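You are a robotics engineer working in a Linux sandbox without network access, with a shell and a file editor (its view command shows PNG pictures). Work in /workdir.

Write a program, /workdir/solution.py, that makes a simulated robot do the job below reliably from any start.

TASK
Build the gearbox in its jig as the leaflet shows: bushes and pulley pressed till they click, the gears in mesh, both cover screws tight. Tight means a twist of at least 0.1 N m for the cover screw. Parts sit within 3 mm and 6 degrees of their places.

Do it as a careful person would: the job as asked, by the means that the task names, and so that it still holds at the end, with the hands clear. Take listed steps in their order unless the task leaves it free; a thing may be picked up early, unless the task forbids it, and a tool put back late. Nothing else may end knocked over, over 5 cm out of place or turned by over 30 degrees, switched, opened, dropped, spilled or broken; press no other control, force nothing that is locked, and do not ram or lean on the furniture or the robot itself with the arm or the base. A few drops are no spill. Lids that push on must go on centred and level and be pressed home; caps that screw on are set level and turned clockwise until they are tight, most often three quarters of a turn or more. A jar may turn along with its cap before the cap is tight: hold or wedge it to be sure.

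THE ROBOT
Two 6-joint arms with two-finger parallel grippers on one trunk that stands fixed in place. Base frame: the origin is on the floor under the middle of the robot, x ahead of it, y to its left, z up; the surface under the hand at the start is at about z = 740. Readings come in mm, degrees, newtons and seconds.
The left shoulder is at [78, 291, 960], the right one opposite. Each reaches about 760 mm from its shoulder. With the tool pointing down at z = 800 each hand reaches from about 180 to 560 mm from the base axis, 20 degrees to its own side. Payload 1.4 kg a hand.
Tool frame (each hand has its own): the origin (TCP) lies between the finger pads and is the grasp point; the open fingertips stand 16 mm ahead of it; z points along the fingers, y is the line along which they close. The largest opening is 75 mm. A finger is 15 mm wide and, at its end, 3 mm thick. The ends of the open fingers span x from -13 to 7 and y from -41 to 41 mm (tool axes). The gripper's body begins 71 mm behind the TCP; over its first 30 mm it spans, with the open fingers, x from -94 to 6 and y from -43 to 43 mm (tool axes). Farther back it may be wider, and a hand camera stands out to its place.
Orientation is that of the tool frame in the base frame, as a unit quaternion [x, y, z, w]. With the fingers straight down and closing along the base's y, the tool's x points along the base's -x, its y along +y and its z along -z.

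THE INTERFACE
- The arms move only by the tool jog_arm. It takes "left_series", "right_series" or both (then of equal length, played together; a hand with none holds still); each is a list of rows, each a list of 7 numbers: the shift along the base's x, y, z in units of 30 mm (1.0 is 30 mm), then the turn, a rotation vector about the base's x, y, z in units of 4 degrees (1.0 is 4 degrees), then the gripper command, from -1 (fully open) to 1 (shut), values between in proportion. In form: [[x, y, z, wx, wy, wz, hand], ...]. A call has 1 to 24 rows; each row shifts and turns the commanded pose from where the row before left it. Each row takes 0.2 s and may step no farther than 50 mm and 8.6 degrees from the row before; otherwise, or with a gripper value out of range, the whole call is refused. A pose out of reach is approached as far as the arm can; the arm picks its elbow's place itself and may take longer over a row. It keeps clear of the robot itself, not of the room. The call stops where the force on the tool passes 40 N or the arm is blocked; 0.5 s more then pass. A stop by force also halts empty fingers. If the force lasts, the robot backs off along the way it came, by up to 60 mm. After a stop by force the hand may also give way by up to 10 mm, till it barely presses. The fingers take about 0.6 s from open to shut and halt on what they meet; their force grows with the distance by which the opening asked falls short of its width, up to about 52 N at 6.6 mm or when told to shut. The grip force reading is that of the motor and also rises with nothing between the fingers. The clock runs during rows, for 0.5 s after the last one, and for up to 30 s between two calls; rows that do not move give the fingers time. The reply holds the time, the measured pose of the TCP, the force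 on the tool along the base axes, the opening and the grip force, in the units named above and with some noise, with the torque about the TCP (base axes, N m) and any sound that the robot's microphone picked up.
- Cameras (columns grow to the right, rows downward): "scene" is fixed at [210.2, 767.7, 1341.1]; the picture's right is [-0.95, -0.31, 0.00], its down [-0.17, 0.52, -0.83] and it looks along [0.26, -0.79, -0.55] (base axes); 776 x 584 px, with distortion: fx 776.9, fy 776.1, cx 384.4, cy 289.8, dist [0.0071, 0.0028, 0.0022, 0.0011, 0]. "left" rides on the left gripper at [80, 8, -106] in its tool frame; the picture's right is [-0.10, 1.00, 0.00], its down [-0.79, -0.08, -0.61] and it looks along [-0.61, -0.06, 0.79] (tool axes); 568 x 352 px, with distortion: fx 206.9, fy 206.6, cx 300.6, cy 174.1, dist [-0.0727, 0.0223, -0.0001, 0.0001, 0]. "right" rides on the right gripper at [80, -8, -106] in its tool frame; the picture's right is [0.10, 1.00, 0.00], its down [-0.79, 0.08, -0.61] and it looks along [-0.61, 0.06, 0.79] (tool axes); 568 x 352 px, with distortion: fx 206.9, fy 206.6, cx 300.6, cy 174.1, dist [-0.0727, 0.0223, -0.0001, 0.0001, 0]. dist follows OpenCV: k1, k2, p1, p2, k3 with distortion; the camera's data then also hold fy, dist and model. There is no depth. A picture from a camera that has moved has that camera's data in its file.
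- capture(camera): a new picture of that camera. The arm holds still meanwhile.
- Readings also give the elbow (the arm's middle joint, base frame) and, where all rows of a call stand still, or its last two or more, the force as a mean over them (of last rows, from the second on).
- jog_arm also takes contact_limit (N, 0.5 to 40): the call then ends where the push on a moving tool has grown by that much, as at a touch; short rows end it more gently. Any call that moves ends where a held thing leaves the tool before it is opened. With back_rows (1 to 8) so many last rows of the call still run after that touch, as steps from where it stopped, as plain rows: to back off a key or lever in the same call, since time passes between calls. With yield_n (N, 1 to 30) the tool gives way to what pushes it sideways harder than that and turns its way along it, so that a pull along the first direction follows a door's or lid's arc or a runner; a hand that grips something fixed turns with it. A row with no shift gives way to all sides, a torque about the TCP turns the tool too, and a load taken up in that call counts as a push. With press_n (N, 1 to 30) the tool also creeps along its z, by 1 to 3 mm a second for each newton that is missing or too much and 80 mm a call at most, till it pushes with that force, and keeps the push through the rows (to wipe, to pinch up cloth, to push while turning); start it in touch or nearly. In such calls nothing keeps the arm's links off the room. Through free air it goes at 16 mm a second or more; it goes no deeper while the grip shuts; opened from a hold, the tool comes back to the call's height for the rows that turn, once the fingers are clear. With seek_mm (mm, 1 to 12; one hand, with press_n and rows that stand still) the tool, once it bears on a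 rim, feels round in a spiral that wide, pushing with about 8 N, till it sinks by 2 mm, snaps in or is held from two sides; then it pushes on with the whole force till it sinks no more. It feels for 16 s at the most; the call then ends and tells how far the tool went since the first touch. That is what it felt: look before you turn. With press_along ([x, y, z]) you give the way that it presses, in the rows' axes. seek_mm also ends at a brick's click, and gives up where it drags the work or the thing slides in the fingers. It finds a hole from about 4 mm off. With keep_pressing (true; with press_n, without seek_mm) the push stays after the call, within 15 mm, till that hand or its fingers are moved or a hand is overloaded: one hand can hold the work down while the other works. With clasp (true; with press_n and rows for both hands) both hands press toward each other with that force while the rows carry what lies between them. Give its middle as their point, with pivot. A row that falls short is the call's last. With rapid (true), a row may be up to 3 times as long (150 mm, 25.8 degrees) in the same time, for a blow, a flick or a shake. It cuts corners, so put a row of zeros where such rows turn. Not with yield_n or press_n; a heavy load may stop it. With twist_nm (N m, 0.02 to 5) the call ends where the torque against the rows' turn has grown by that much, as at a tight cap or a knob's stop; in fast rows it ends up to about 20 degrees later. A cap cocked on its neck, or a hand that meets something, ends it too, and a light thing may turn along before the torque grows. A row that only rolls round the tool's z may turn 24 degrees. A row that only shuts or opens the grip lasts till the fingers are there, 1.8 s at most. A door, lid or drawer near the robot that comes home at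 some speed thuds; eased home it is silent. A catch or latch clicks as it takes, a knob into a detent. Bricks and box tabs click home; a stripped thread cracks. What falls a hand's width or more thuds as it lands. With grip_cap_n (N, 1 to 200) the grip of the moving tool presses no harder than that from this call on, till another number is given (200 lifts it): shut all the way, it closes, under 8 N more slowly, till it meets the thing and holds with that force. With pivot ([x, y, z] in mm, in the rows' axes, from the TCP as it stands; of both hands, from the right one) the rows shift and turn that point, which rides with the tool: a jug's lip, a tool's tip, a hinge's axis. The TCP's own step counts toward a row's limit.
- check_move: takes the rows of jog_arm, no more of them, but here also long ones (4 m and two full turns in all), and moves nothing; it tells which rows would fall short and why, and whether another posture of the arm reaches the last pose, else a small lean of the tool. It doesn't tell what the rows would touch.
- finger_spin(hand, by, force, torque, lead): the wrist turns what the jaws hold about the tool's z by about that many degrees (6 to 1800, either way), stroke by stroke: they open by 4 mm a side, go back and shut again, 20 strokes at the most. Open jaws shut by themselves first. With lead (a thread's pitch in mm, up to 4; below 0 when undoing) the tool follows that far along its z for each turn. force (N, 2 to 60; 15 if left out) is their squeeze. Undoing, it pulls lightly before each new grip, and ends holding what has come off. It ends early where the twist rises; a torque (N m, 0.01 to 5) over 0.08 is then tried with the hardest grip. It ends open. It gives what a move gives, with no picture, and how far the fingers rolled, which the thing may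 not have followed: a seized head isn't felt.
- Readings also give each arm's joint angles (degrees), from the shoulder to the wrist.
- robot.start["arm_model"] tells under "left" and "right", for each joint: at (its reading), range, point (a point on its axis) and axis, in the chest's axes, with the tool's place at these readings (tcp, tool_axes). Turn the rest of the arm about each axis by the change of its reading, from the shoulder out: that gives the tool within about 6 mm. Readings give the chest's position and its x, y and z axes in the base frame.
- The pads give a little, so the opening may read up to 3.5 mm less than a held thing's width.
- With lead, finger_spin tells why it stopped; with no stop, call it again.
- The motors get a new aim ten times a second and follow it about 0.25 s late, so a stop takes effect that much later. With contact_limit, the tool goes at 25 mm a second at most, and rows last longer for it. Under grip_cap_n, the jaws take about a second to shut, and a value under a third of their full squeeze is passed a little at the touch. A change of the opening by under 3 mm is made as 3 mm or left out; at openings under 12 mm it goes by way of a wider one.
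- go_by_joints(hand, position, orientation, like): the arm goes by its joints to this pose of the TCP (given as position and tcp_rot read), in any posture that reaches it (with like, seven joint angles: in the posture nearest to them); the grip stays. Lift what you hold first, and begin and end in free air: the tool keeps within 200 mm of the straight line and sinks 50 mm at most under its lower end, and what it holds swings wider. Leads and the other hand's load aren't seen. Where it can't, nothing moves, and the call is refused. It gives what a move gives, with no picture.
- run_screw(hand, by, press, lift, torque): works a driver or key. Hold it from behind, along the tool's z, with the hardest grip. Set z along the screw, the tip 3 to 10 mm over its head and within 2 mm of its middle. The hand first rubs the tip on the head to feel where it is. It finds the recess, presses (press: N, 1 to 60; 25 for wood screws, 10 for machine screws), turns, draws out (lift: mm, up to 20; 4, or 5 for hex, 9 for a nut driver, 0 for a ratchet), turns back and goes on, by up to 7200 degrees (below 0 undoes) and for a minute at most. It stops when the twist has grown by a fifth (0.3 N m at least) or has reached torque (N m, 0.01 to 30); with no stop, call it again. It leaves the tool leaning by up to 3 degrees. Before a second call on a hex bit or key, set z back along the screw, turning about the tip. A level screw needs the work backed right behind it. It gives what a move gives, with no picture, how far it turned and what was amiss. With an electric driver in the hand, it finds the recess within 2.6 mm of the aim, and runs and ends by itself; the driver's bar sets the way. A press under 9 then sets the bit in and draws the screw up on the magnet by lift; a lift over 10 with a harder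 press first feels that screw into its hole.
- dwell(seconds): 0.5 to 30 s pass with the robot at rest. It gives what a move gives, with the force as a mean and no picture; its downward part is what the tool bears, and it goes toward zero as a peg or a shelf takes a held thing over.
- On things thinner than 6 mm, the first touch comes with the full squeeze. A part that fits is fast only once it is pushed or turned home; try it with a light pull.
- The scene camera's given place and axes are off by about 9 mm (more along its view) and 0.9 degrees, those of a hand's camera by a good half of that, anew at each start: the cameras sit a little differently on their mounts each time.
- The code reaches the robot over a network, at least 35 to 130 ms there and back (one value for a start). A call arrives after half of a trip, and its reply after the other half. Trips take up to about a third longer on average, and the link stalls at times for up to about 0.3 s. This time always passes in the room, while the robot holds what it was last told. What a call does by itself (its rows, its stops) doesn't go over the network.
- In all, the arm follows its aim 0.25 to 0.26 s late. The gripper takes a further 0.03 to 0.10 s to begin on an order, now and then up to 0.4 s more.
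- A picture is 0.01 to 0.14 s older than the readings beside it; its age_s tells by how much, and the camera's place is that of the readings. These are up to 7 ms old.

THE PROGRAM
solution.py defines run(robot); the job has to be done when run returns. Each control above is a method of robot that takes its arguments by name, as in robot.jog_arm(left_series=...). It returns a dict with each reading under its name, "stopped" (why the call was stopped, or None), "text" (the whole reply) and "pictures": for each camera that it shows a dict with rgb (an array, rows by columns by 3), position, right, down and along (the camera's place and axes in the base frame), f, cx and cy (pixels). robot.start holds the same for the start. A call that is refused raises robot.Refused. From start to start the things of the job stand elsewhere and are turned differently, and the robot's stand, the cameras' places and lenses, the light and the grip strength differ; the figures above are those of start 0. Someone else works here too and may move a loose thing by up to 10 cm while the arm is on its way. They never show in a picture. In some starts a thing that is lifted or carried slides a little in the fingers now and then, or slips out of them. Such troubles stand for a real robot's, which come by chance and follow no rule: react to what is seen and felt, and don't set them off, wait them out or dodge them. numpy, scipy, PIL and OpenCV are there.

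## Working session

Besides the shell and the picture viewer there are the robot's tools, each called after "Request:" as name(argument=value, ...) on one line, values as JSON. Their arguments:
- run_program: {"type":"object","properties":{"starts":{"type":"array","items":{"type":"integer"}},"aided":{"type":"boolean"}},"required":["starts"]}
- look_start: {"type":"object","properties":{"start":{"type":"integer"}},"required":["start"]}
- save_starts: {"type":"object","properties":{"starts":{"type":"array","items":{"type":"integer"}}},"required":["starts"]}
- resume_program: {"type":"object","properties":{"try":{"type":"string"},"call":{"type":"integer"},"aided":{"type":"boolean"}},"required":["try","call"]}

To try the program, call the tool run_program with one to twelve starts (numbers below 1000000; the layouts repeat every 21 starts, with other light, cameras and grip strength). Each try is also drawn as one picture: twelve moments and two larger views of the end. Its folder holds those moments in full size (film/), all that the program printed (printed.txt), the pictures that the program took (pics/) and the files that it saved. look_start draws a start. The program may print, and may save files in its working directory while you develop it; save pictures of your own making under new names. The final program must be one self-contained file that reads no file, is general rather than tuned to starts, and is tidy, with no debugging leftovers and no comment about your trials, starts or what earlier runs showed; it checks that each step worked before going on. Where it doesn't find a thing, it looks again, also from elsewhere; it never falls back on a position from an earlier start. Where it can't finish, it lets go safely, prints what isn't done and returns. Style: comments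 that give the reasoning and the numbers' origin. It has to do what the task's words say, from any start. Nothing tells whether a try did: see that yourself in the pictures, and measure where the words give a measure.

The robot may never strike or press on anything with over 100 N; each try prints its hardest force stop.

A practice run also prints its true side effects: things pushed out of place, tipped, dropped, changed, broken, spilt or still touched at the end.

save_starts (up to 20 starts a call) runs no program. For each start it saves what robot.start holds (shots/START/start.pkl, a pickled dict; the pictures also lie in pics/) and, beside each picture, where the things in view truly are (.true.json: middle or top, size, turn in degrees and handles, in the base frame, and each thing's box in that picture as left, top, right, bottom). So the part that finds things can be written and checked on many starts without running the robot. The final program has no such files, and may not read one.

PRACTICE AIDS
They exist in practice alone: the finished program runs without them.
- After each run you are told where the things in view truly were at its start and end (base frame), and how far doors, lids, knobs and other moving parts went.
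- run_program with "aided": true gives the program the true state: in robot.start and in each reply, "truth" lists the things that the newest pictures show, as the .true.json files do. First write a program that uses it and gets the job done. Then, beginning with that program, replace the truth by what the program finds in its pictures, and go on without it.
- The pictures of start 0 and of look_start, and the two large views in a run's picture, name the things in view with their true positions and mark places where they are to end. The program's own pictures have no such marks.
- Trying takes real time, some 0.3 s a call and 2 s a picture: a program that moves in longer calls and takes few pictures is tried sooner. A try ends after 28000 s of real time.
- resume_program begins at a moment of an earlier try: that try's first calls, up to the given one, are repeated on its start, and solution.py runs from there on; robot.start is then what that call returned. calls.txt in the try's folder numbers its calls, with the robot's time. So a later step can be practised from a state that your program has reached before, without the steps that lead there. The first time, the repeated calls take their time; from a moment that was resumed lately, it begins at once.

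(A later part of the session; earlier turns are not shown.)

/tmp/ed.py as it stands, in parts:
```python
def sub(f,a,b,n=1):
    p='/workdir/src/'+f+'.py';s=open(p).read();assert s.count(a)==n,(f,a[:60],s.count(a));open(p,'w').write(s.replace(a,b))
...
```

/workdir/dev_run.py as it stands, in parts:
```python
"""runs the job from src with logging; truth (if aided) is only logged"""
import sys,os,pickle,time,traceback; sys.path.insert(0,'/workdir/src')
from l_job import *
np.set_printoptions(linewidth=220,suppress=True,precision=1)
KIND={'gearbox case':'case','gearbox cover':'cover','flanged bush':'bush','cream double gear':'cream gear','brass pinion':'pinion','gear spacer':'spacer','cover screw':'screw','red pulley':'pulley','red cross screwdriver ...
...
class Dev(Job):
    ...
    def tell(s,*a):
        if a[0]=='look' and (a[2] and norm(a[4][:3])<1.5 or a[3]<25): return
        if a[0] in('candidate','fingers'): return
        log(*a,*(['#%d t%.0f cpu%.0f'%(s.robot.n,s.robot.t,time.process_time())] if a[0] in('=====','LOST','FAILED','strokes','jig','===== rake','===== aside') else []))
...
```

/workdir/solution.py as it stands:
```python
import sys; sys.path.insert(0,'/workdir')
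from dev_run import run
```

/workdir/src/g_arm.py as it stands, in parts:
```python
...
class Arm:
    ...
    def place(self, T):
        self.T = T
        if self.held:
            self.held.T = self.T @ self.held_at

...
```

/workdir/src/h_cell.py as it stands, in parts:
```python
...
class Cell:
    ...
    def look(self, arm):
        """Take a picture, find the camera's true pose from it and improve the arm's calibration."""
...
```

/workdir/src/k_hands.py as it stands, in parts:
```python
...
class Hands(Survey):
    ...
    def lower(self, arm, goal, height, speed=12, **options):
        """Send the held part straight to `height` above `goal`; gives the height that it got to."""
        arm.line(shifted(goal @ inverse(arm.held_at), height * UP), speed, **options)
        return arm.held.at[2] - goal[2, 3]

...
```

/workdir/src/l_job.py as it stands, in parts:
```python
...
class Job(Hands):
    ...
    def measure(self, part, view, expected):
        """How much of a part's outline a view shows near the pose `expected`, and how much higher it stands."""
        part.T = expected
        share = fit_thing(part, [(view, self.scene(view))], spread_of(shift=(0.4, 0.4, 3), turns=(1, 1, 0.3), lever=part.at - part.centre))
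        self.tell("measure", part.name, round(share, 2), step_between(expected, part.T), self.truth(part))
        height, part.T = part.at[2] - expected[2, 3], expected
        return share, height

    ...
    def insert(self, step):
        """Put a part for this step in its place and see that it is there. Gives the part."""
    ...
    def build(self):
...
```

```bash
cd /workdir; grep -n "tell" src/*.py | cut -c1-220; grep -n "^from\|^import" src/*.py
```

```text
src/g_arm.py:199:        though, the robot has changed its command, and the whole miss tells by how much."""
src/h_cell.py:83:    def tell(self, *words):
src/h_cell.py:133:        self.tell("look", arm.side, view.matched, expected, step_between(prior, view.T), wide, matched)
src/h_cell.py:150:        self.tell("fingers", matched, expected)
src/h_cell.py:177:            self.tell("back out", step_between(arm.T, end))
src/h_cell.py:200:            self.tell("entry", step_between(T, entry))
src/i_survey.py:32:            self.tell("jig", found["jig"].at, matched, expected)
src/i_survey.py:80:        self.tell("leaflet", x - self.jig[0], y - self.jig[1], yaw)
src/i_survey.py:105:            self.tell("candidate", name, middle, round(len(patch) * chart.STEP ** 2 / area, 2), len(views), np.array(shares))
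src/k_hands.py:18:            self.tell("hidden", part.name)
src/k_hands.py:21:        self.tell("locate", part.name, round(share, 2), step_between(before, part.T), view.matched)
src/k_hands.py:52:        self.tell("at grasp", step_between(arm.T, target()))
src/k_hands.py:56:        self.tell("opening", arm.opening, stop.grip.width)
src/k_hands.py:79:                self.tell("SLID", np.argmax(ends) - 1, max(ends), max(ends[:3]))
src/k_hands.py:85:        self.tell("in hand", part.name, round(share, 2), step_between(arm.taken_at, arm.held_at), arm.opening, self.truth(part))
src/k_hands.py:90:            self.tell("slid?", round(other, 2), step_between(arm.taken_at, inverse(arm.T) @ part.T))
src/k_hands.py:101:        self.tell("=====", part.name, self.describe(pick), "->", self.describe(place))
src/k_hands.py:111:        self.tell("hover", step_between(arm.held.T, shifted(goal, height * UP)))
src/k_hands.py:134:            self.tell("try", number, aside[:2], arm.held.at - goal[:3, 3])
src/k_hands.py:137:                self.tell("SLID by touch", height - mouth)
src/k_hands.py:144:                    self.tell("  pushed", arm.held.at - goal[:3, 3], arm.force)
src/k_hands.py:174:                self.tell("===== aside", part.name, self.describe(place))
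src/k_hands.py:197:        self.tell("===== rake", part.name, drag)
src/k_hands.py:205:        self.tell("hooked", height, arm.held.at - hook[:3, 3] - drag)
src/k_hands.py:239:            self.tell("on top", step_between(on_top, arm.T), arm.force)
src/k_hands.py:243:                    self.tell("press", force, step_between(on_top, arm.T), arm.force, arm.heard)
src/k_hands.py:259:                self.tell("  neighbour gone", other.name, self.truth(other))
src/k_hands.py:273:                self.tell("found again", part.name, near, self.truth(part))
src/k_hands.py:302:                self.tell("LOST" if isinstance(trouble, Lost) else "FAILED", trouble)
src/l_job.py:52:                self.tell("early", part.name, part.at, pick is not None)
src/l_job.py:71:            self.tell("mesh", number, round(height, 1), arm.force)
src/l_job.py:84:            self.tell("down", round(height, 1), arm.force)
src/l_job.py:89:            self.tell("down", twist, round(height, 1), arm.force)
src/l_job.py:100:        self.tell("measure", part.name, round(share, 2), step_between(expected, part.T), self.truth(part))
src/l_job.py:144:            self.tell("pressed", self.measure(part, self.look(arm), seat))
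src/l_job.py:165:        self.tell("strokes", best[0], arm.side, pitch, yaws[[0, -1]])
src/l_job.py:186:        self.tell("stroke", miss[:3], arm.opening, arm.droop, round(turns * 360), end, twist)
src/l_job.py:255:            self.tell("found", *(f"\n  {part.name} {self.truth(part)}" for part in self.parts))
src/a_base.py:1:import functools
src/a_base.py:2:import itertools
src/a_base.py:4:import cv2
src/a_base.py:5:import numpy as np
src/a_base.py:6:from scipy.spatial import ConvexHull
src/a_base.py:7:from scipy.spatial.distance import cdist
src/a_base.py:8:from scipy.spatial.transform import Rotation
src/b_kin.py:1:from a_base import *
src/c_shapes.py:1:from a_base import *
src/d_colours.py:1:from c_shapes import *
src/e_vision.py:1:from c_shapes import *
src/e_vision.py:2:from d_colours import *
src/f_world.py:1:from c_shapes import *
src/g_arm.py:1:from b_kin import *
src/g_arm.py:2:from f_world import *
src/h_cell.py:1:from e_vision import *
src/h_cell.py:2:from g_arm import *
src/i_survey.py:1:from h_cell import *
src/j_plan.py:1:from i_survey import *
src/k_hands.py:1:from j_plan import *
src/l_job.py:1:from k_hands import *
```

```bash
cd /workdir; cat src/l_job.py
```

```text
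from k_hands import *
# ---------------------------------------------------------------- the job

class Step:
    """One part of the leaflet: its place (y from the jig's middle, foot above the bench) and how far above that it
    first meets its hole or shaft. A gear meets the teeth of its mate `mesh` mm above its place. Where the fingers
    can't follow a part right down, it is let go `drop` mm above its place."""

    def __init__(self, name, y, foot, mouth, mesh=0, teeth=0, drop=0):
        self.name, self.y, self.foot, self.mouth, self.mesh, self.teeth, self.drop = name, y, foot, mouth, mesh, teeth, drop
        self.rise = max(20, mouth - drop + (16 if name in RACK else 8))
        self.pressed = name in ("bush", "pulley")

    def goal(self, jig, height=0.0):
        return upright(*(jig + (0, self.y, self.foot + height)), 90)


# The leaflet's order, with the kit's measures.
LEAFLET = [Step("case", 0, 10, 7), Step("bush", 31.5, 12, 6), Step("bush", 0, 12, 6), Step("bush", -31.5, 12, 6),
           Step("stepped shaft", 31.5, 12, 14), Step("short shaft", 0, 12, 14), Step("black shaft", -31.5, 12, 14),
           Step("cream gear", 0, 26, 32), Step("pinion", 31.5, 26, 46, mesh=8, teeth=12), Step("spacer", -31.5, 26, 52, drop=8),
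           Step("blue gear", -31.5, 35, 43, mesh=17, teeth=30), Step("cover", 0, 36, 23),
           Step("screw", 65, 29, 30, drop=17), Step("screw", -65, 29, 30, drop=17), Step("pulley", 31.5, 60, 12)]
COVER_TOP = TABLE + 59
THREAD = 6.2            # mm that a screw's head stands proud before it is turned; the pitch is 1 mm
# N m to feel for in one stroke after another. The task asks for 0.1; a weak grip may slip before the first of these.
TWISTS = np.repeat((0.21, 0.18, 0.15, 0.135, 0.12), 3)


class Job(Hands):
    """Builds the gearbox."""

    def __init__(self, robot):
        super().__init__(robot)
        self.built = {}                     # the part that each finished step has put in

    def loose(self, name):
        return [part for part in self.parts if part.name == name and part not in self.built.values()]

    def fetch_early(self, step):
        """Bring forward the parts for a step that the growing gearbox would make hard to take."""
        earlier = LEAFLET[:LEAFLET.index(step)]
        then = [thing for thing in self.things if thing.name not in {other.name for other in earlier} - {step.name}]
        then += [Part(other.name, other.goal(self.jig)) for other in earlier]
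        for part in self.loose(step.name):
            later = Planner(self, part, then)
            cost_now, cost_later = Planner(self, part).cost_to_take(), later.cost_to_take()
            if cost_later == np.inf or cost_later > cost_now + 1.5:
                if cost_now == np.inf:
                    self.rake(part)
                pick, place = Planner(self, part).to_rest(step.goal(self.jig, step.drop), step.rise, later=later)
                self.tell("early", part.name, part.at, pick is not None)
                if pick:
                    self.carry(part, pick, place)
                    self.set_down(place)
                    part.attempts.clear()

    def mesh(self, arm, goal, step):
        """Lower a gear between the teeth of its mate, turning it where tooth meets tooth. Bearing on the mate
        may drag that along, so every other turn is made lifted. Gives the goal turned to suit."""
        self.lower(arm, goal, step.mesh + 2, 25)
        for number in range(14):
            # Steps of 0.38 of a tooth never come back to the same place.
            aim = goal @ upright(0, 0, 0, wrap(0.38 * number, 1) * 360 / step.teeth)
            if arm.calibration.joints_for(aim @ inverse(arm.held_at))[1] < 0.5:
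                continue
            if number % 2 == 0 < number:
                self.lower(arm, arm.held.T, 3)
                self.lower(arm, aim, step.mesh + 2)
            height = self.lower(arm, aim, step.mesh - 6)
            self.tell("mesh", number, round(height, 1), arm.force)
            if height < step.mesh - 3:
                return aim
        raise Failed(f"the {step.name} would not mesh")

    def slide_home(self, step, place):
        """Take the held part from above its place down to where it is let go."""
        arm = place.arm
        goal = self.thread(arm, place.part_T, step.mouth - step.drop, 1.2 if step.name == "screw" else 4)
        if step.teeth:
            goal = self.mesh(arm, goal, step)
        if step.drop or step.pressed:
            height = self.lower(arm, goal, 0, 20)
            self.tell("down", round(height, 1), arm.force)
            return
        # A close fit binds now and then; a small twist frees it.
        for twist, depth in ((0, 3), (1, 3), (-1, 3), (2, 5), (-2, 5), (0, 7)):
            height = self.lower(arm, goal @ upright(0, 0, 0, twist), -depth, 12 if twist else 20)
            self.tell("down", twist, round(height, 1), arm.force)
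            if height < 2:
                return
        # A shaft can't fall out of its bush, and may be home after all if it has slid in the fingers.
        if step.name not in RACK:
            raise Failed(f"the {step.name} sticks {height:.0f} mm above its place")

    def measure(self, part, view, expected):
        """How much of a part's outline a view shows near the pose `expected`, and how much higher it stands."""
        part.T = expected
        share = fit_thing(part, [(view, self.scene(view))], spread_of(shift=(0.4, 0.4, 3), turns=(1, 1, 0.3), lever=part.at - part.centre))
        self.tell("measure", part.name, round(share, 2), step_between(expected, part.T), self.truth(part))
        height, part.T = part.at[2] - expected[2, 3], expected
        return share, height

    def confirm(self, arm, part, expected, highest):
        """See that a part sits at the pose `expected`, if need be from elsewhere too. It may have stuck up to `highest` mm above."""
        stuck, outward = (MATCH + 0.1, None), heading(expected[:3, 3] - BASES[arm.side])
        for aside in (None, 0, 50, -50):
            view = self.look(arm) if aside is None else self.peer(apply(expected, part.middle), 130, 45, outward + aside)
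            if view:
                share, height = self.measure(part, view, expected)
                if share > MATCH and abs(height) < 2:
                    return
                for higher in np.arange(3, highest, 3) if aside is not None else ():
                    share, height = self.measure(part, view, shifted(expected, higher * UP))
                    stuck = max(stuck, (share, higher + height), key=lambda pair: pair[0])
        part.T = shifted(expected, (stuck[1] or 0) * UP)
        if stuck[1] is None:
            raise Lost(part, "is not in its place")
        raise Failed(f"the {part.name} stands {stuck[1]:.0f} mm too high")

    def insert(self, step):
        """Put a part for this step in its place and see that it is there. Gives the part."""
        part = min(self.loose(step.name), key=lambda part: norm(part.at - step.goal(self.jig)[:3, 3]) + 150 * len(part.attempts))
        place = self.bring(part, step.goal(self.jig, step.drop), step.rise)
        arm, part.lift = place.arm, step.rise + step.drop
        seat = shifted(place.part_T, (THREAD * (step.name == "screw") - step.drop) * UP)
        arm.heard.clear()
        try:
            self.slide_home(step, place)
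        except Lost:
            # Lost right over its place, it may well have fallen into it.
            arm.line(shifted(place.T, place.rise * UP), 30, learn=0.3)
            self.confirm(arm, part, seat, step.mouth)
        except Failed:
            self.lower(arm, place.part_T, place.rise, 20)
            raise
        else:
            self.let_go(arm, seat, 12 if step.pressed else place.rise)
            if not step.pressed:
                self.confirm(arm, part, seat, step.mouth)
        if step.pressed:
            # The pulley is pressed to both sides of its shaft.
            self.press_home(arm, part, 0 if step.name == "bush" else 12)
            self.tell("pressed", self.measure(part, self.look(arm), seat))
        return part

    def reach_for(self, screw, wide):
        """Bring the best hand over a screw's head. Gives its arm, a function for the tool's poses with the fingertips at
        some height over the cover, and the yaws of a stroke.

        No hand can stand upright over the jig, as the driver and the wrist's own roll would need, so the leaning hand
        swings about the screw. `wide` strokes need more lean; with less, more of the pads meets the flat head."""
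        head, best = np.r_[screw.at[:2], COVER_TOP], (np.inf,)
        for arm, pitch in itertools.product(self.arms.values(), range(10, 56, 5)):
            yaws = heading(head - BASES[arm.side]) + np.arange(90, -91, -7.5 if wide else -5)
            poses, space = np.array([tool_over(head + 3 * UP, yaw, pitch) for yaw in yaws]), Space(arm, 18, self.obstacles(screw))
            costs = [cost if cost < np.inf and space.room(T) > 2 else np.inf for cost, T in zip(strain(arm, poses, 20), poses)]
            for first, count in itertools.product(range(len(yaws)), range(5, 24, 2) if wide else [8]):
                if first + count <= len(yaws):
                    cost = max(costs[first:first + count]) + 48 / (count - 1) + ((pitch - (25 if wide else 5)) / 15) ** 2
                    best = min(best, (cost, arm, pitch, yaws[first:first + count]), key=lambda plan: plan[0])
        if best[0] == np.inf:
            raise Failed("no hand can turn the screw")
        _, arm, pitch, yaws = best
        self.tell("strokes", best[0], arm.side, pitch, yaws[[0, -1]])
        at = lambda height, yaw: tool_over(head + height * UP, yaw, pitch)
        self.make_room(arm)
        self.travel(arm, at(20, yaws[0]), 18)
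        return arm, at, yaws

    def stroke(self, arm, poses, bearing, twist, slack=1.6):
        """Take a screw's head at the first of the tool's poses, or up to `slack` mm higher, the fingertips `bearing` on the
        cover with some force. Turn it through the other poses, or till the `twist` is reached, which the robot
        reckons about the axis of the first row. Gives the turns made and how the stroke ended."""
        arm.settle(shifted(poses[0], 2 * UP), 1, 1.5, 3)
        arm.line(poses[0], 8)
        if bearing:
            arm.push(bearing, rows=2)
        miss, start, end = step_between(poses[0], arm.T), arm.T, "missed"
        if norm(miss[:2]) < 2.6 and miss[2] < slack:
            arm.jog([], 0, rest=4)
            if 8.4 < arm.opening < 11:
                reply = arm.follow([arm.calibration.joints_for(T)[0] for T in poses[1:]], bearing=bearing, twist_nm=float(twist))
                end = "slipped off" if arm.opening < 8.2 else "twist" if "torque" in (reply["stopped"] or "") else "free"
        turns = -step_between(start, arm.T)[5] / 360
        self.tell("stroke", miss[:3], arm.opening, arm.droop, round(turns * 360), end, twist)
        arm.set_opening(18)
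        gone = np.argmin([norm(step_between(arm.T, T)[3:]) for T in poses])
        back = [shifted(poses[gone], 3.5 * UP)] + [shifted(T, 3.5 * UP) for T in poses[gone:0:-1]] + [shifted(poses[0], 2 * UP)]
        arm.follow([arm.calibration.joints_for(T)[0] for T in back], learn=0.2)
        return turns, end

    def run_down(self, screw, seat):
        """Turn a screw in wide strokes till its head meets the cover."""
        proud, halts = screw.at[2] - seat[2, 3], 0
        screw.T = seat
        arm, at, yaws = self.reach_for(screw, wide=True)
        end = None
        for number in range(int(12 * 360 / (yaws[0] - yaws[-1]))):
            if number % 3 == 0 or end != "free":
                share, higher = self.measure(screw, self.look(arm), shifted(seat, max(proud, 0) * UP))
                # The count of turns is finer than the picture, unless the screw has not followed.
                if share > MATCH and abs(higher) > 2:
                    proud = np.clip(max(proud, 0) + higher, 0, THREAD)
            # The pads reach down past the head, and press the screw into its thread at first.
            height = max(proud - 2.5, 0.3)
            poses = [at(height, yaws[0])] + [at(height - (1 if proud > 5 else 0.3), yaw) for yaw in yaws[1:]]
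            turns, end = self.stroke(arm, poses, 1.5 * (proud < 2), 0.15, max(proud + 1 - height, 1.6))
            proud, halts = proud - turns, halts + (end in ("twist", "slipped off"))
            if proud < -2 or end in ("twist", "slipped off") and (proud < 1.2 or halts > 3):
                return arm.line(at(20, yaws[0]), 30, learn=0.3)
        raise Failed("the screw does not run down")

    def tighten(self, screw, seat):
        """Turn a seated screw in short strokes till it has twice withstood clearly more twist than is asked for. The pads
        slip on the head at 0.15 to 0.6 N m, far short of stripping the thread, so a stroke that slips does no harm."""
        screw.T = seat
        arm, at, yaws = self.reach_for(screw, wide=False)
        ends = []
        for twist in TWISTS:
            self.measure(screw, self.look(arm), seat)
            ends.append(self.stroke(arm, [at(0.3, yaws[0])] + [at(0, yaw) for yaw in yaws[1:]], 3, twist)[1])
            if ends.count("twist") == 2:
                arm.line(at(12, yaws[0]), 30, learn=0.3)
                return self.confirm(arm, screw, seat, THREAD + 3)
        raise Failed("the screw does not get tight")

    def do(self, step):
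        """One step of the leaflet. A screw that is in its hole already is only tightened."""
        started = [part for part in self.loose(step.name) if step.name == "screw" and lean(part.T) < 45
                   and norm(part.at - step.goal(self.jig)[:3, 3]) < THREAD + 2]
        part = started[0] if started else self.insert(step)
        if step.name == "screw":
            self.run_down(part, step.goal(self.jig))
            self.tighten(part, step.goal(self.jig))
        if step.name == "case":
            self.landmarks.append(part)
        self.built[step] = part

    def leave(self):
        """Put down whatever is held and take the hands away."""
        for arm in self.arms.values():
            try:
                self.free_hands()
                self.park(arm)
            except Failed as trouble:
                print(f"While clearing away: {trouble}.")
                if arm.held:
                    arm.line(shifted(arm.T, (TABLE - arm.held.at[2]) * UP), 20, contact_limit=6)
                    self.let_go(arm, arm.held.T, 40)

    def build(self):
        try:
            self.survey()
            self.tell("found", *(f"\n  {part.name} {self.truth(part)}" for part in self.parts))
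            for step in LEAFLET:
                if step.name not in RACK:
                    self.persist(self.fetch_early, step)
            for step in LEAFLET:
                self.persist(self.do, step)
            print("The gearbox is built.")
        except (Failed, self.robot.Refused) as trouble:
            print(f"Gave up: {trouble}. Not done:", ", ".join(step.name for step in LEAFLET if step not in self.built))
        if self.fixtures:
            self.leave()


def run(robot):
    Job(robot).build()
```

```bash
cd /workdir; sed -n 1,30p src/a_base.py; sed -n 75,90p src/h_cell.py; sed -n 125,155p src/h_cell.py; sed -n 170,205p src/h_cell.py; cat src/k_hands.py; python3 -c "import pyflakes" 
```

```text
import functools
import itertools

import cv2
import numpy as np
from scipy.spatial import ConvexHull
from scipy.spatial.distance import cdist
from scipy.spatial.transform import Rotation

# Lengths are mm, angles degrees, forces N. A pose is a 4 x 4 matrix.
TABLE = 740.0                       # height of the bench top, from the robot's description
UP = np.array([0.0, 0.0, 1.0])
SIDES = ("left", "right")
OTHER = {"left": "right", "right": "left"}


class Failed(Exception):
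    """A step did not work; the message says what was seen or felt."""


class Lost(Failed):
    """A part is not where it was thought to be."""

    def __init__(self, part, how):
        super().__init__(f"the {part.name} {how}")
        self.part = part


# ---------------------------------------------------------------- poses

    def __init__(self, robot):
        self.robot = robot
        self.arms = {side: Arm(robot, side) for side in SIDES}
        self.fixtures, self.parts = {}, []
        self.missing = []                   # parts that are no longer where they were
        self.landmarks = []                 # things whose pose is sure enough to place a camera by
        self.keep_off = []                  # room that may hold things not yet found

    def tell(self, *words):
        pass

    @property
    def things(self):
        return [*self.fixtures.values(), *self.parts]

    @property
                                                          spread + 8 * wide * Calibration.SCATTER, 12 if wide else 4)
            if matched >= max(80 if wide else 25, 0.62 * expected):
                view.matched = matched
                arm.calibration.saw_bench(arm.joints, arm.play, view.T, stiffness, pull)
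                break
            view.T = prior
            if expected < 80:
                break
        self.tell("look", arm.side, view.matched, expected, step_between(prior, view.T), wide, matched)
        arm.place(view.T @ inverse(arm.calibration.mount))
        self.scene(view)
        return view

    def sight_fingers(self, arm, view):
        """Find where the camera sits on the hand, from the empty fingers' outline in a view, if that is clear."""
        calibration, kept = arm.calibration, view.T
        fingers = [Thing("fingers", finger_solids(75 if arm.opening > 73 else arm.opening, BLACK), pose())]
        prior, spread = calibration.mount, calibration.covariance[24:, 24:] + calibration.FINGER_SCATTER
        view.T = prior.copy()
        if not calibration.finger_sightings:
            swing_view(view, fingers, fingers, 7)
        stiffness, pull, matched, expected = fit_view(view, fingers, lambda: fingers, prior, spread, 7, nearest=-26)
        if matched > 0.6 * expected:
            calibration.saw_fingers(view.T, stiffness, pull)
        view.T = kept
        self.tell("fingers", matched, expected)
        return matched > 0.6 * expected

    def body(self, arm):
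        """An arm's hand and forearm as a thing to keep clear of."""
        T, points, _ = forward(arm.side, arm.joints)
            end = space.way_out(poses[-1], wanted)
            if end is not None and end is not poses[-1]:
                poses.append(end)
        return poses

    def back_out(self, arm, opening=None, wanted=ROOMY):
        for end in self.ways_out(arm, opening, wanted)[1:]:
            self.tell("back out", step_between(arm.T, end))
            arm.line(end, 30, learn=0.3)

    def travel(self, arm, T, opening=None, by_way_of_park=True):
        """Go to T: fast where there is room, and slowly and straight out of and into a tight place."""
        space, tried = self.space(arm, opening), []
        for out, into in ((TIGHT, TIGHT), (ROOMY, TIGHT), (TIGHT, ROOMY), (ROOMY, ROOMY), (WIDE, ROOMY), (ROOMY, WIDE), (WIDE, WIDE)):
            origin, entry = self.ways_out(arm, opening, out)[-1], space.way_out(T, into)
            if entry is None or any(np.allclose(pair, (origin, entry)) for pair in tried):
                continue
            tried.append((origin, entry))
            path = space.route(entry, origin)
            if path is not None:
                break
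        else:
            if by_way_of_park and self.park(arm):
                return self.travel(arm, T, opening, False)
            raise Failed(f"there is no clear way for the {arm.side} arm")
        self.back_out(arm, opening, out)
        reply = arm.follow(path, learn=0.15, opening=opening)
        if reply["stopped"]:
            raise Failed(f"the {arm.side} arm was stopped on its way: {reply['stopped']}")
        if entry is not T:
            self.tell("entry", step_between(T, entry))
            self.look(arm)
            arm.settle(entry, 2, 2, 1)
            arm.line(T, 25, learn=0.3)

    def viewpoints(self, arm, target, distance, elevation, bearing=None):
from j_plan import *
# ---------------------------------------------------------------- taking, holding and putting down

# Where to try a part that misses its hole, in mm outward along the camera's view and across it. The chamfers
# catch it from a millimetre off. The camera judges distance worst, and a part that bears down slides outward.
SEARCH = np.array([(-0.4, 0), (-1.6, 0), (0.8, 0), (-2.8, 0), (-0.6, 1.2), (-0.6, -1.2), (2.1, 0), (-4, 0), (-2.2, 1.2),
                   (-2.2, -1.2), (1, 1.3), (1, -1.3), (3.5, 0), (-5.3, 0), (-0.6, 2.4), (-0.6, -2.4)])


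class Hands(Survey):
    """Takes parts and brings them to where they are wanted."""

    def locate(self, part, view, known, doubt=0.0):
        """Refine where a part lies, from a new view; with a `doubt` in mm, search that far first. A view at
        a flat angle says little about the distance, which then stays near that of the pose `known`."""
        sighting, before = [(view, self.scene(view))], part.T
        if len(Edges(view, [part], sighting[0][1], 1.5)) < 0.35 * len(Edges(view, [part], [self.fixtures["bench"], part], 1.5)):
            self.tell("hidden", part.name)
            return
        share, seen = self.fit_outline(part, sighting, doubt, known, 0.5 if view.matched else 0.9), part.T
        self.tell("locate", part.name, round(share, 2), step_between(before, part.T), view.matched)
        if part.name == "screw" and doubt and lean(seen) > 45:
            # From afar its head is easily taken for its tip.
            part.T = lying(*apply(seen, (0, 0, 33.3))[:2], heading(seen[:, 2]) + 180)
            if self.fit_outline(part, sighting, doubt) > max(share + 0.05, MATCH):
                raise Failed("the screw lies the other way round")
        # A bright screw on a light bench shows less of its outline than the other parts.
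        there = share > MATCH - 0.1 * (part.name == "screw")
        part.T = seen if there else before
        if not there:
            raise Lost(part, "is no longer where it was")

    def take(self, part, stop):
        arm = stop.arm
        self.make_room(arm)
        part.T = stop.part_T
        target = lambda height=0.0: shifted(part.T @ stop.grip.approach, height * UP)
        # The camera looks 34 degrees flatter than the fingers point: under 20 degrees, a look from above comes first.
        sight = unit(stop.T[:3, :3] @ ((0, 0, 12) - arm.calibration.mount[:3, 3]))
        if part.name not in RACK and (stop.hidden or sight[2] > -0.33):
            view = self.peer(part.centre, 150, 70, arm=arm)
            if view:
                self.locate(part, view, part.T, 6)
        known = part.T
        self.travel(arm, target(stop.rise), stop.opening)
        for height in (7, 0):
            view = self.look(arm)
            if part.name not in RACK:
                self.locate(part, view, known, 6 if height else 0)
            arm.line(target(height), 40 if height else 12, learn=0.5)
        arm.settle(target(), 1.2, 0.8)
        self.tell("at grasp", step_between(arm.T, target()))
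        if norm(arm.at - target()[:3, 3]) > 4:
            raise Failed(f"the hand does not get to the {part.name}")
        arm.jog([], 0, rest=7)
        self.tell("opening", arm.opening, stop.grip.width)
        if not -3.5 < arm.opening - stop.grip.width < 1.5:
            raise Lost(part, "is not between the fingers")
        nominal = inverse(stop.grip.T)
        stood = target() @ nominal
        arm.held, arm.held_at = part, nominal
        self.look(arm)
        # The pads centre the part and square it to them; in their plane it stays as it stood.
        arm.carry(part, nudged(nominal, step_between(nominal, inverse(arm.T) @ stood) * [1, 0, 1, 0, 1, 0]))
        arm.line(shifted(arm.T, stop.rise * UP), 30, learn=0.5)
        self.check_hold(arm)

    def check_hold(self, arm):
        """See how the held part sits in the fingers; it may have slid down between the pads."""
        part, arm.held_at = arm.held, arm.taken_at
        if arm.opening < 2.5:
            raise arm.loss()
        view = self.look(arm)
        sighting = [(view, self.scene(view))]
        if part.name in RACK:
            # A shaft that slides along itself changes its outline only at the ends.
            ends = [level_edges_match(part, *sighting[0], arm.T @ arm.taken_at, -slide) for slide in range(-1, 15)]
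            if max(ends) > max(0.5, max(ends[:3]) + 0.2):
                self.tell("SLID", np.argmax(ends) - 1, max(ends), max(ends[:3]))
                arm.has_slid(np.argmax(ends) - 1)
            arm.place(arm.T)
        fit = lambda: fit_thing(part, sighting, spread_of(arm.T, (0.6, 0.3, 0.6), (0.3, 0.7, 0.3), part.at - apply(arm.T, (0, 0, 10))))
        share = fit()
        arm.held_at = inverse(arm.T) @ part.T
        self.tell("in hand", part.name, round(share, 2), step_between(arm.taken_at, arm.held_at), arm.opening, self.truth(part))
        if share < 0.5:
            part.T = arm.T @ arm.taken_at
            seek_thing(part, sighting, np.outer(np.arange(0, 9, 0.6), -UP), range(-16, 17, 2), arm.T[:3, 1])
            other = fit()
            self.tell("slid?", round(other, 2), step_between(arm.taken_at, inverse(arm.T) @ part.T))
            if other > max(0.6, share + 0.25):
                arm.carry(part, inverse(arm.T) @ part.T)
        arm.place(arm.T)

    def hold_over(self, place):
        self.travel(place.arm, shifted(place.part_T @ inverse(place.arm.held_at), place.rise * UP))
        self.check_hold(place.arm)

    def carry(self, part, pick, place):
        """Take a part at one stop and hold it above the other."""
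        self.tell("=====", part.name, self.describe(pick), "->", self.describe(place))
        part.attempts.append((pick.arm, pick.T))
        self.take(part, pick)
        self.hold_over(place)

    def hover(self, arm, goal, height, within=0.5):
        """Hold the part `height` above the pose `goal`, by sight."""
        self.lower(arm, goal, height, 30, learn=0.5)
        self.check_hold(arm)
        arm.settle(shifted(goal @ inverse(arm.held_at), height * UP), within)
        self.tell("hover", step_between(arm.held.T, shifted(goal, height * UP)))

    def lower(self, arm, goal, height, speed=12, **options):
        """Send the held part straight to `height` above `goal`; gives the height that it got to."""
        arm.line(shifted(goal @ inverse(arm.held_at), height * UP), speed, **options)
        return arm.held.at[2] - goal[2, 3]

    def thread(self, arm, goal, mouth, force):
        """Start the held part into its hole, or onto its shaft, which it meets `mouth` mm above `goal`.

        The arm is too soft to slide a part about, so it sets it down, bears on it to let the chamfers
        guide it, and lifts it to try again a little aside. Gives the goal as it was found."""
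        across = unit(arm.T[:3, 1] * (1, 1, 0))
        outward = np.cross(across, UP)
        outward *= np.sign(outward @ (arm.at - BASES[arm.side]))
        for number, aside in enumerate(SEARCH @ [outward, across]):
            aim = shifted(goal, aside)
            if number % 4 == 0:
                self.hover(arm, aim, mouth + 3)
            else:
                self.lower(arm, aim, mouth + 3, learn=0.2)
                arm.settle(shifted(aim @ inverse(arm.held_at), (mouth + 2.5) * UP), 0.6, 1.2, 2)
            height = self.lower(arm, aim, mouth - 4.5, 10)
            self.tell("try", number, aside[:2], arm.held.at - goal[:3, 3])
            if height > mouth + 4.5:
                # It meets the rim that early only if it has slid down between the pads.
                self.tell("SLID by touch", height - mouth)
                arm.has_slid(height - mouth)
                height = mouth
            for _ in range(2):
                if height > mouth - 3.2:
                    arm.push(force / 2, arm.held_at[:3, 3], 2)
                    height = arm.held.at[2] - goal[2, 3]
                    self.tell("  pushed", arm.held.at - goal[:3, 3], arm.force)
            if height < mouth - 3.2:
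                return shifted(goal, (arm.held.at - goal[:3, 3]) * [0.5, 0.5, 0])
            self.lower(arm, aim, mouth + 3, 20)
        raise Failed(f"the {arm.held.name} would not go in")

    def let_go(self, arm, at, rise):
        """Open a little, leaving the part at the pose `at`, and go straight up."""
        arm.held.T = at
        arm.carry(None)
        arm.jog([], arm.opening + 8, rest=5)
        arm.line(shifted(arm.T, rise * UP), 30, learn=0.3)

    def set_down(self, place):
        """Leave the held part on the bench, or a shaft in the rack."""
        arm, part = place.arm, place.arm.held
        if part.name in RACK:
            self.thread(arm, place.part_T, RACK[part.name][1], 4)
        else:
            self.hover(arm, place.part_T, 4, 1.0)
        self.lower(arm, place.part_T, -1.5)
        self.let_go(arm, place.part_T, place.rise)

    def put_aside(self, arm):
        """Free a hand of the part that it holds."""
        part, grip = arm.held, Grip(inverse(arm.held_at), arm.opening, 0)
        planner, part.lift = Planner(self, part), Part(part.name, part.T).lift
        for rest in [pose(self.jig + RACK[part.name][0])] if part.name in RACK else planner.rests():
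            place = cheapest(planner.stops(arm, grip, rest, part.lift))
            if place and place.room > 5:
                self.tell("===== aside", part.name, self.describe(place))
                self.hold_over(place)
                return self.set_down(place)
        raise Failed(f"there is no place to put the {part.name} down")

    def free_hands(self):
        """After a mishap: put down what is held, and let go of anything that was being grasped."""
        for arm in self.arms.values():
            if arm.held:
                self.put_aside(arm)
            elif arm.grip == 1 and arm.opening > 2:
                arm.set_opening(arm.opening + 8)
            if arm.at[2] < TABLE + 130:
                self.look(arm)
                self.back_out(arm)

    def rake(self, part):
        """Drag a part that no hand can take into the open, with the driver's tip in its bore, and put the driver back."""
        driver = next((other for other in self.parts if other.name == "driver"), None)
        if not driver or part.name in RACK or part.name == "screw":
            raise Failed(f"no hand can take the {part.name}")
        pick, place, drag = Planner(self, part).raking(driver, part.at)
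        arm = pick.arm
        self.tell("===== rake", part.name, drag)
        self.carry(driver, pick, place)
        self.locate(part, self.look(arm), part.T, 6)
        hook = pose(part.at, place.part_T[:3, :3])
        self.hover(arm, hook, part.high[2] + 4, 1.0)
        # The tip slides on the bench: from any higher it would topple a bush.
        height = self.lower(arm, hook, -2)
        self.lower(arm, shifted(hook, drag), min(height, 3) - 2, 15)
        self.tell("hooked", height, arm.held.at - hook[:3, 3] - drag)
        part.T = shifted(part.T, drag)
        self.lower(arm, arm.held.T, place.rise, 25)
        self.put_aside(arm)
        driver.attempts.clear()

    def bring(self, part, goal, rise):
        """Carry a part to `rise` mm above `goal`, by way of a rest if need be. Gives the stop there."""
        for _ in range(4):
            pick, place, final = Planner(self, part).first_leg(goal, rise)
            if not pick:
                self.rake(part)
                continue
            self.carry(part, pick, place)
            if final:
                return place
            self.set_down(place)
            part.attempts.pop()
        raise Failed(f"the {part.name} gets no nearer to its place")

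    def press_home(self, arm, part, opening):
        """Press on a part's top with the fingertips till the snap is heard. The kit's push fits take up to 25 N
        and begin to hold a millimetre above their seats."""
        R = arm.T[:3, :3]
        corner = min(((4, 0, 13), (-3.8, 0, 13)), key=lambda corner: R[2] @ corner)
        on_top = pose(part.at + (part.high[2] + 1 + 3) * UP - R @ corner, R)
        for forces in ((24, 32), (30, 36), (36, 36)):
            arm.line(shifted(on_top, 7 * UP), 30, learn=0.3)
            if "snap" in arm.heard:
                break
            arm.set_opening(opening)
            self.look(arm)
            arm.settle(shifted(on_top, 4 * UP), 0.8, 1.5)
            arm.line(shifted(on_top, -3 * UP), 12)
            self.tell("on top", step_between(on_top, arm.T), arm.force)
            for force in forces:
                if "snap" not in arm.heard:
                    arm.push(force, corner, 5, and_back=True)
                    self.tell("press", force, step_between(on_top, arm.T), arm.force, arm.heard)
        arm.line(shifted(on_top, 14 * UP), 30, learn=0.3)
        if "snap" not in arm.heard:
            raise Failed(f"the {part.name} did not click")

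    def find_again(self):
        """Look for the parts that are not where they were: near there first, then over the whole bench."""
        near = np.r_[self.missing[0].at[:2], TABLE]
        self.keep_off = [Thing("part", [box((-130, 130), (-130, 130), (0, 27), UNKNOWN)], pose(near))]
        views = [view for view in (self.peer(near, 240, 70), self.peer(near, 200, 50)) if view]
        # On its way a part may have pushed others aside.
        for other in [other for other in self.parts if other.at[2] < TABLE + 3 and norm(other.at - near) < 200]:
            seen, before = [(view, self.things + view.hands) for view in views], other.T
            gone = sum(len(Edges(view, [other], scene, 1.5)) for view, scene in seen) > 40 and self.fit_outline(other, seen, 4) < 0.3
            other.T = before
            if gone:
                self.tell("  neighbour gone", other.name, self.truth(other))
                self.parts.remove(other)
                self.missing.append(other)
        known, (low, high) = len(self.parts), self.jig[:2] + OUR_SIDE
        try:
            wanted = self.find_in(views, [part.name for part in self.missing], np.maximum(near[:2] - 160, low), np.minimum(near[:2] + 160, high))
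            if wanted:
                self.find_parts(wanted)
        finally:
            for part in self.parts[known:]:
                old = next(other for other in self.missing if other.name == part.name)
                self.missing.remove(old)
                # A grasp that has failed will fail again if the part has not moved.
                part.attempts = old.attempts if norm(part.centre - old.centre) < 15 else []
                self.tell("found again", part.name, near, self.truth(part))
        self.keep_off = []

    def find_in_rack(self, part):
        """A shaft, or the driver, that slips from the fingers as it is drawn out falls back into its hole."""
        home = pose(self.jig + RACK[part.name][0])
        for aside in (0, 50, -50):
            part.T = home
            view = self.peer(part.centre, 170, 30, heading(home[:3, 3]) + aside)
            if view and fit_thing(part, [(view, self.scene(view))], spread_of(shift=(0.7, 0.7, 1), turns=(1, 1, 0))) > MATCH:
                part.T = home
                return True
        return False

    def persist(self, work, *arguments):
        """Do some work, and try it again after putting right what went wrong."""
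        trouble = None
        for _ in range(7):
            try:
                if trouble:
                    self.free_hands()
                if isinstance(trouble, Lost) and not (trouble.part.name in RACK and self.find_in_rack(trouble.part)):
                    self.parts.remove(trouble.part)
                    self.missing.append(trouble.part)
                if self.missing:
                    self.find_again()
                return work(*arguments)
            except Failed as failure:
                trouble = failure
                self.tell("LOST" if isinstance(trouble, Lost) else "FAILED", trouble)
        raise troubleTraceback (most recent call last):
  File "<string>", line 1, in <module>
    import pyflakes
ModuleNotFoundError: No module named 'pyflakes'
```

```bash
cd /workdir; cat > src/0_head.py <<'EOF'
"""Builds the gearbox in its jig.

The hand cameras find the jig and the parts by fitting models of their outlines to the pictures. The same pictures
teach each arm how far its true pose is from its readings. A planner picks the hand, the grip and the lean that reach
both a part and its place. Each part is felt into its place and then checked: by sight, by its click, or by its twist.
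"""
EOF
cat > build.py <<'EOF'
"""python3 build.py dev|final -> solution.py"""
import sys,glob,re,ast
mode=sys.argv[1]
out=[]
for f in sorted(glob.glob('/workdir/src/[0a-l]_*.py')):
    t=''.join(l for l in open(f) if not re.match(r'from [a-l]_\w+ import \*',l))
    out.append(t.strip('\n'))
text=out[0]+'\n'+'\n\n\n'.join(out[1:])+'\n'
if mode=='final':
    text=text.replace('    def tell(self, *words):\n        pass\n\n','')
    text=re.sub(r'^( *)self\.tell\("(?:LOST)".*\n',lambda m:m.group(1)+'print(f"Trying again: {trouble}.")\n',text,flags=re.M)
    text=re.sub(r'^ *self\.tell\(.*\n','',text,flags=re.M)
    text=re.sub(r'^( *)\w+ = (.*)  # dev\n',r'\1\2\n',text,flags=re.M)
    assert 'tell(' not in text and 'truth' not in text and 'describe' not in text
else:
    d=open('/workdir/dev_run.py').read()
    d=d.replace("; sys.path.insert(0,'/workdir/src')",'').replace('from l_job import *\n','')
    text+='\n\n'+d
tree=ast.parse(text)
# unused local names and unused top-level names / methods
for fn in ast.walk(tree):
    if isinstance(fn,ast.FunctionDef) and mode=='final':
        st={n.id for n in ast.walk(fn) if isinstance(n,ast.Name) and isinstance(n.ctx,ast.Store)}
        ld={n.id for n in ast.walk(fn) if isinstance(n,ast.Name) and isinstance(n.ctx,ast.Load)}
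        un=(st|{a.arg for a in fn.args.args})-ld-{'_','self'}
        if un: print('unused in',fn.name,un)
        if len(re.findall(r'\b'+fn.name+r'\b',text))<2 and not fn.name.startswith('__') : print('never used',fn.name)
if mode=='final':
    for n in tree.body:
        if isinstance(n,ast.Assign):
            for t in ast.walk(n.targets[0]):
                if isinstance(t,ast.Name) and len(re.findall(r'\b'+t.id+r'\b',text))<2: print('never used',t.id)
open(sys.argv[2] if len(sys.argv)>2 else '/workdir/solution.py','w').write(text)
print(mode,len(text.split('\n')),'lines')
EOF
python3 - <<'EOF'
from ed import *
sub('l_job','''            height = self.lower(arm, goal, 0, 20)
''','''            height = self.lower(arm, goal, 0, 20)  # dev
''')
sub('k_hands','''        self.tell("hooked", height,''','''        self.tell("hooked", height,''')
EOF
cat ed.py; python3 build.py final /tmp/final.py; python3 build.py dev; python3 -c "import solution"
```

```text
def sub(f,a,b,n=1):
    p='/workdir/src/'+f+'.py';s=open(p).read();assert s.count(a)==n,(f,a[:60],s.count(a));open(p,'w').write(s.replace(a,b))
def between(f,a,z,b):
    p='/workdir/src/'+f+'.py';s=open(p).read();i=s.index(a);j=s.index(z,i) if z else len(s);open(p,'w').write(s[:i]+b+s[j:])
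final 2243 lines
dev 2328 lines
```

```bash
cd /workdir; python3 - <<'EOF'
from ed import *
sub('l_job','''            self.tell("pressed", self.measure(part, self.look(arm), seat))
''','')
EOF
python3 build.py dev; cp -r src src_bak_035
```

```text
dev 2327 lines
```

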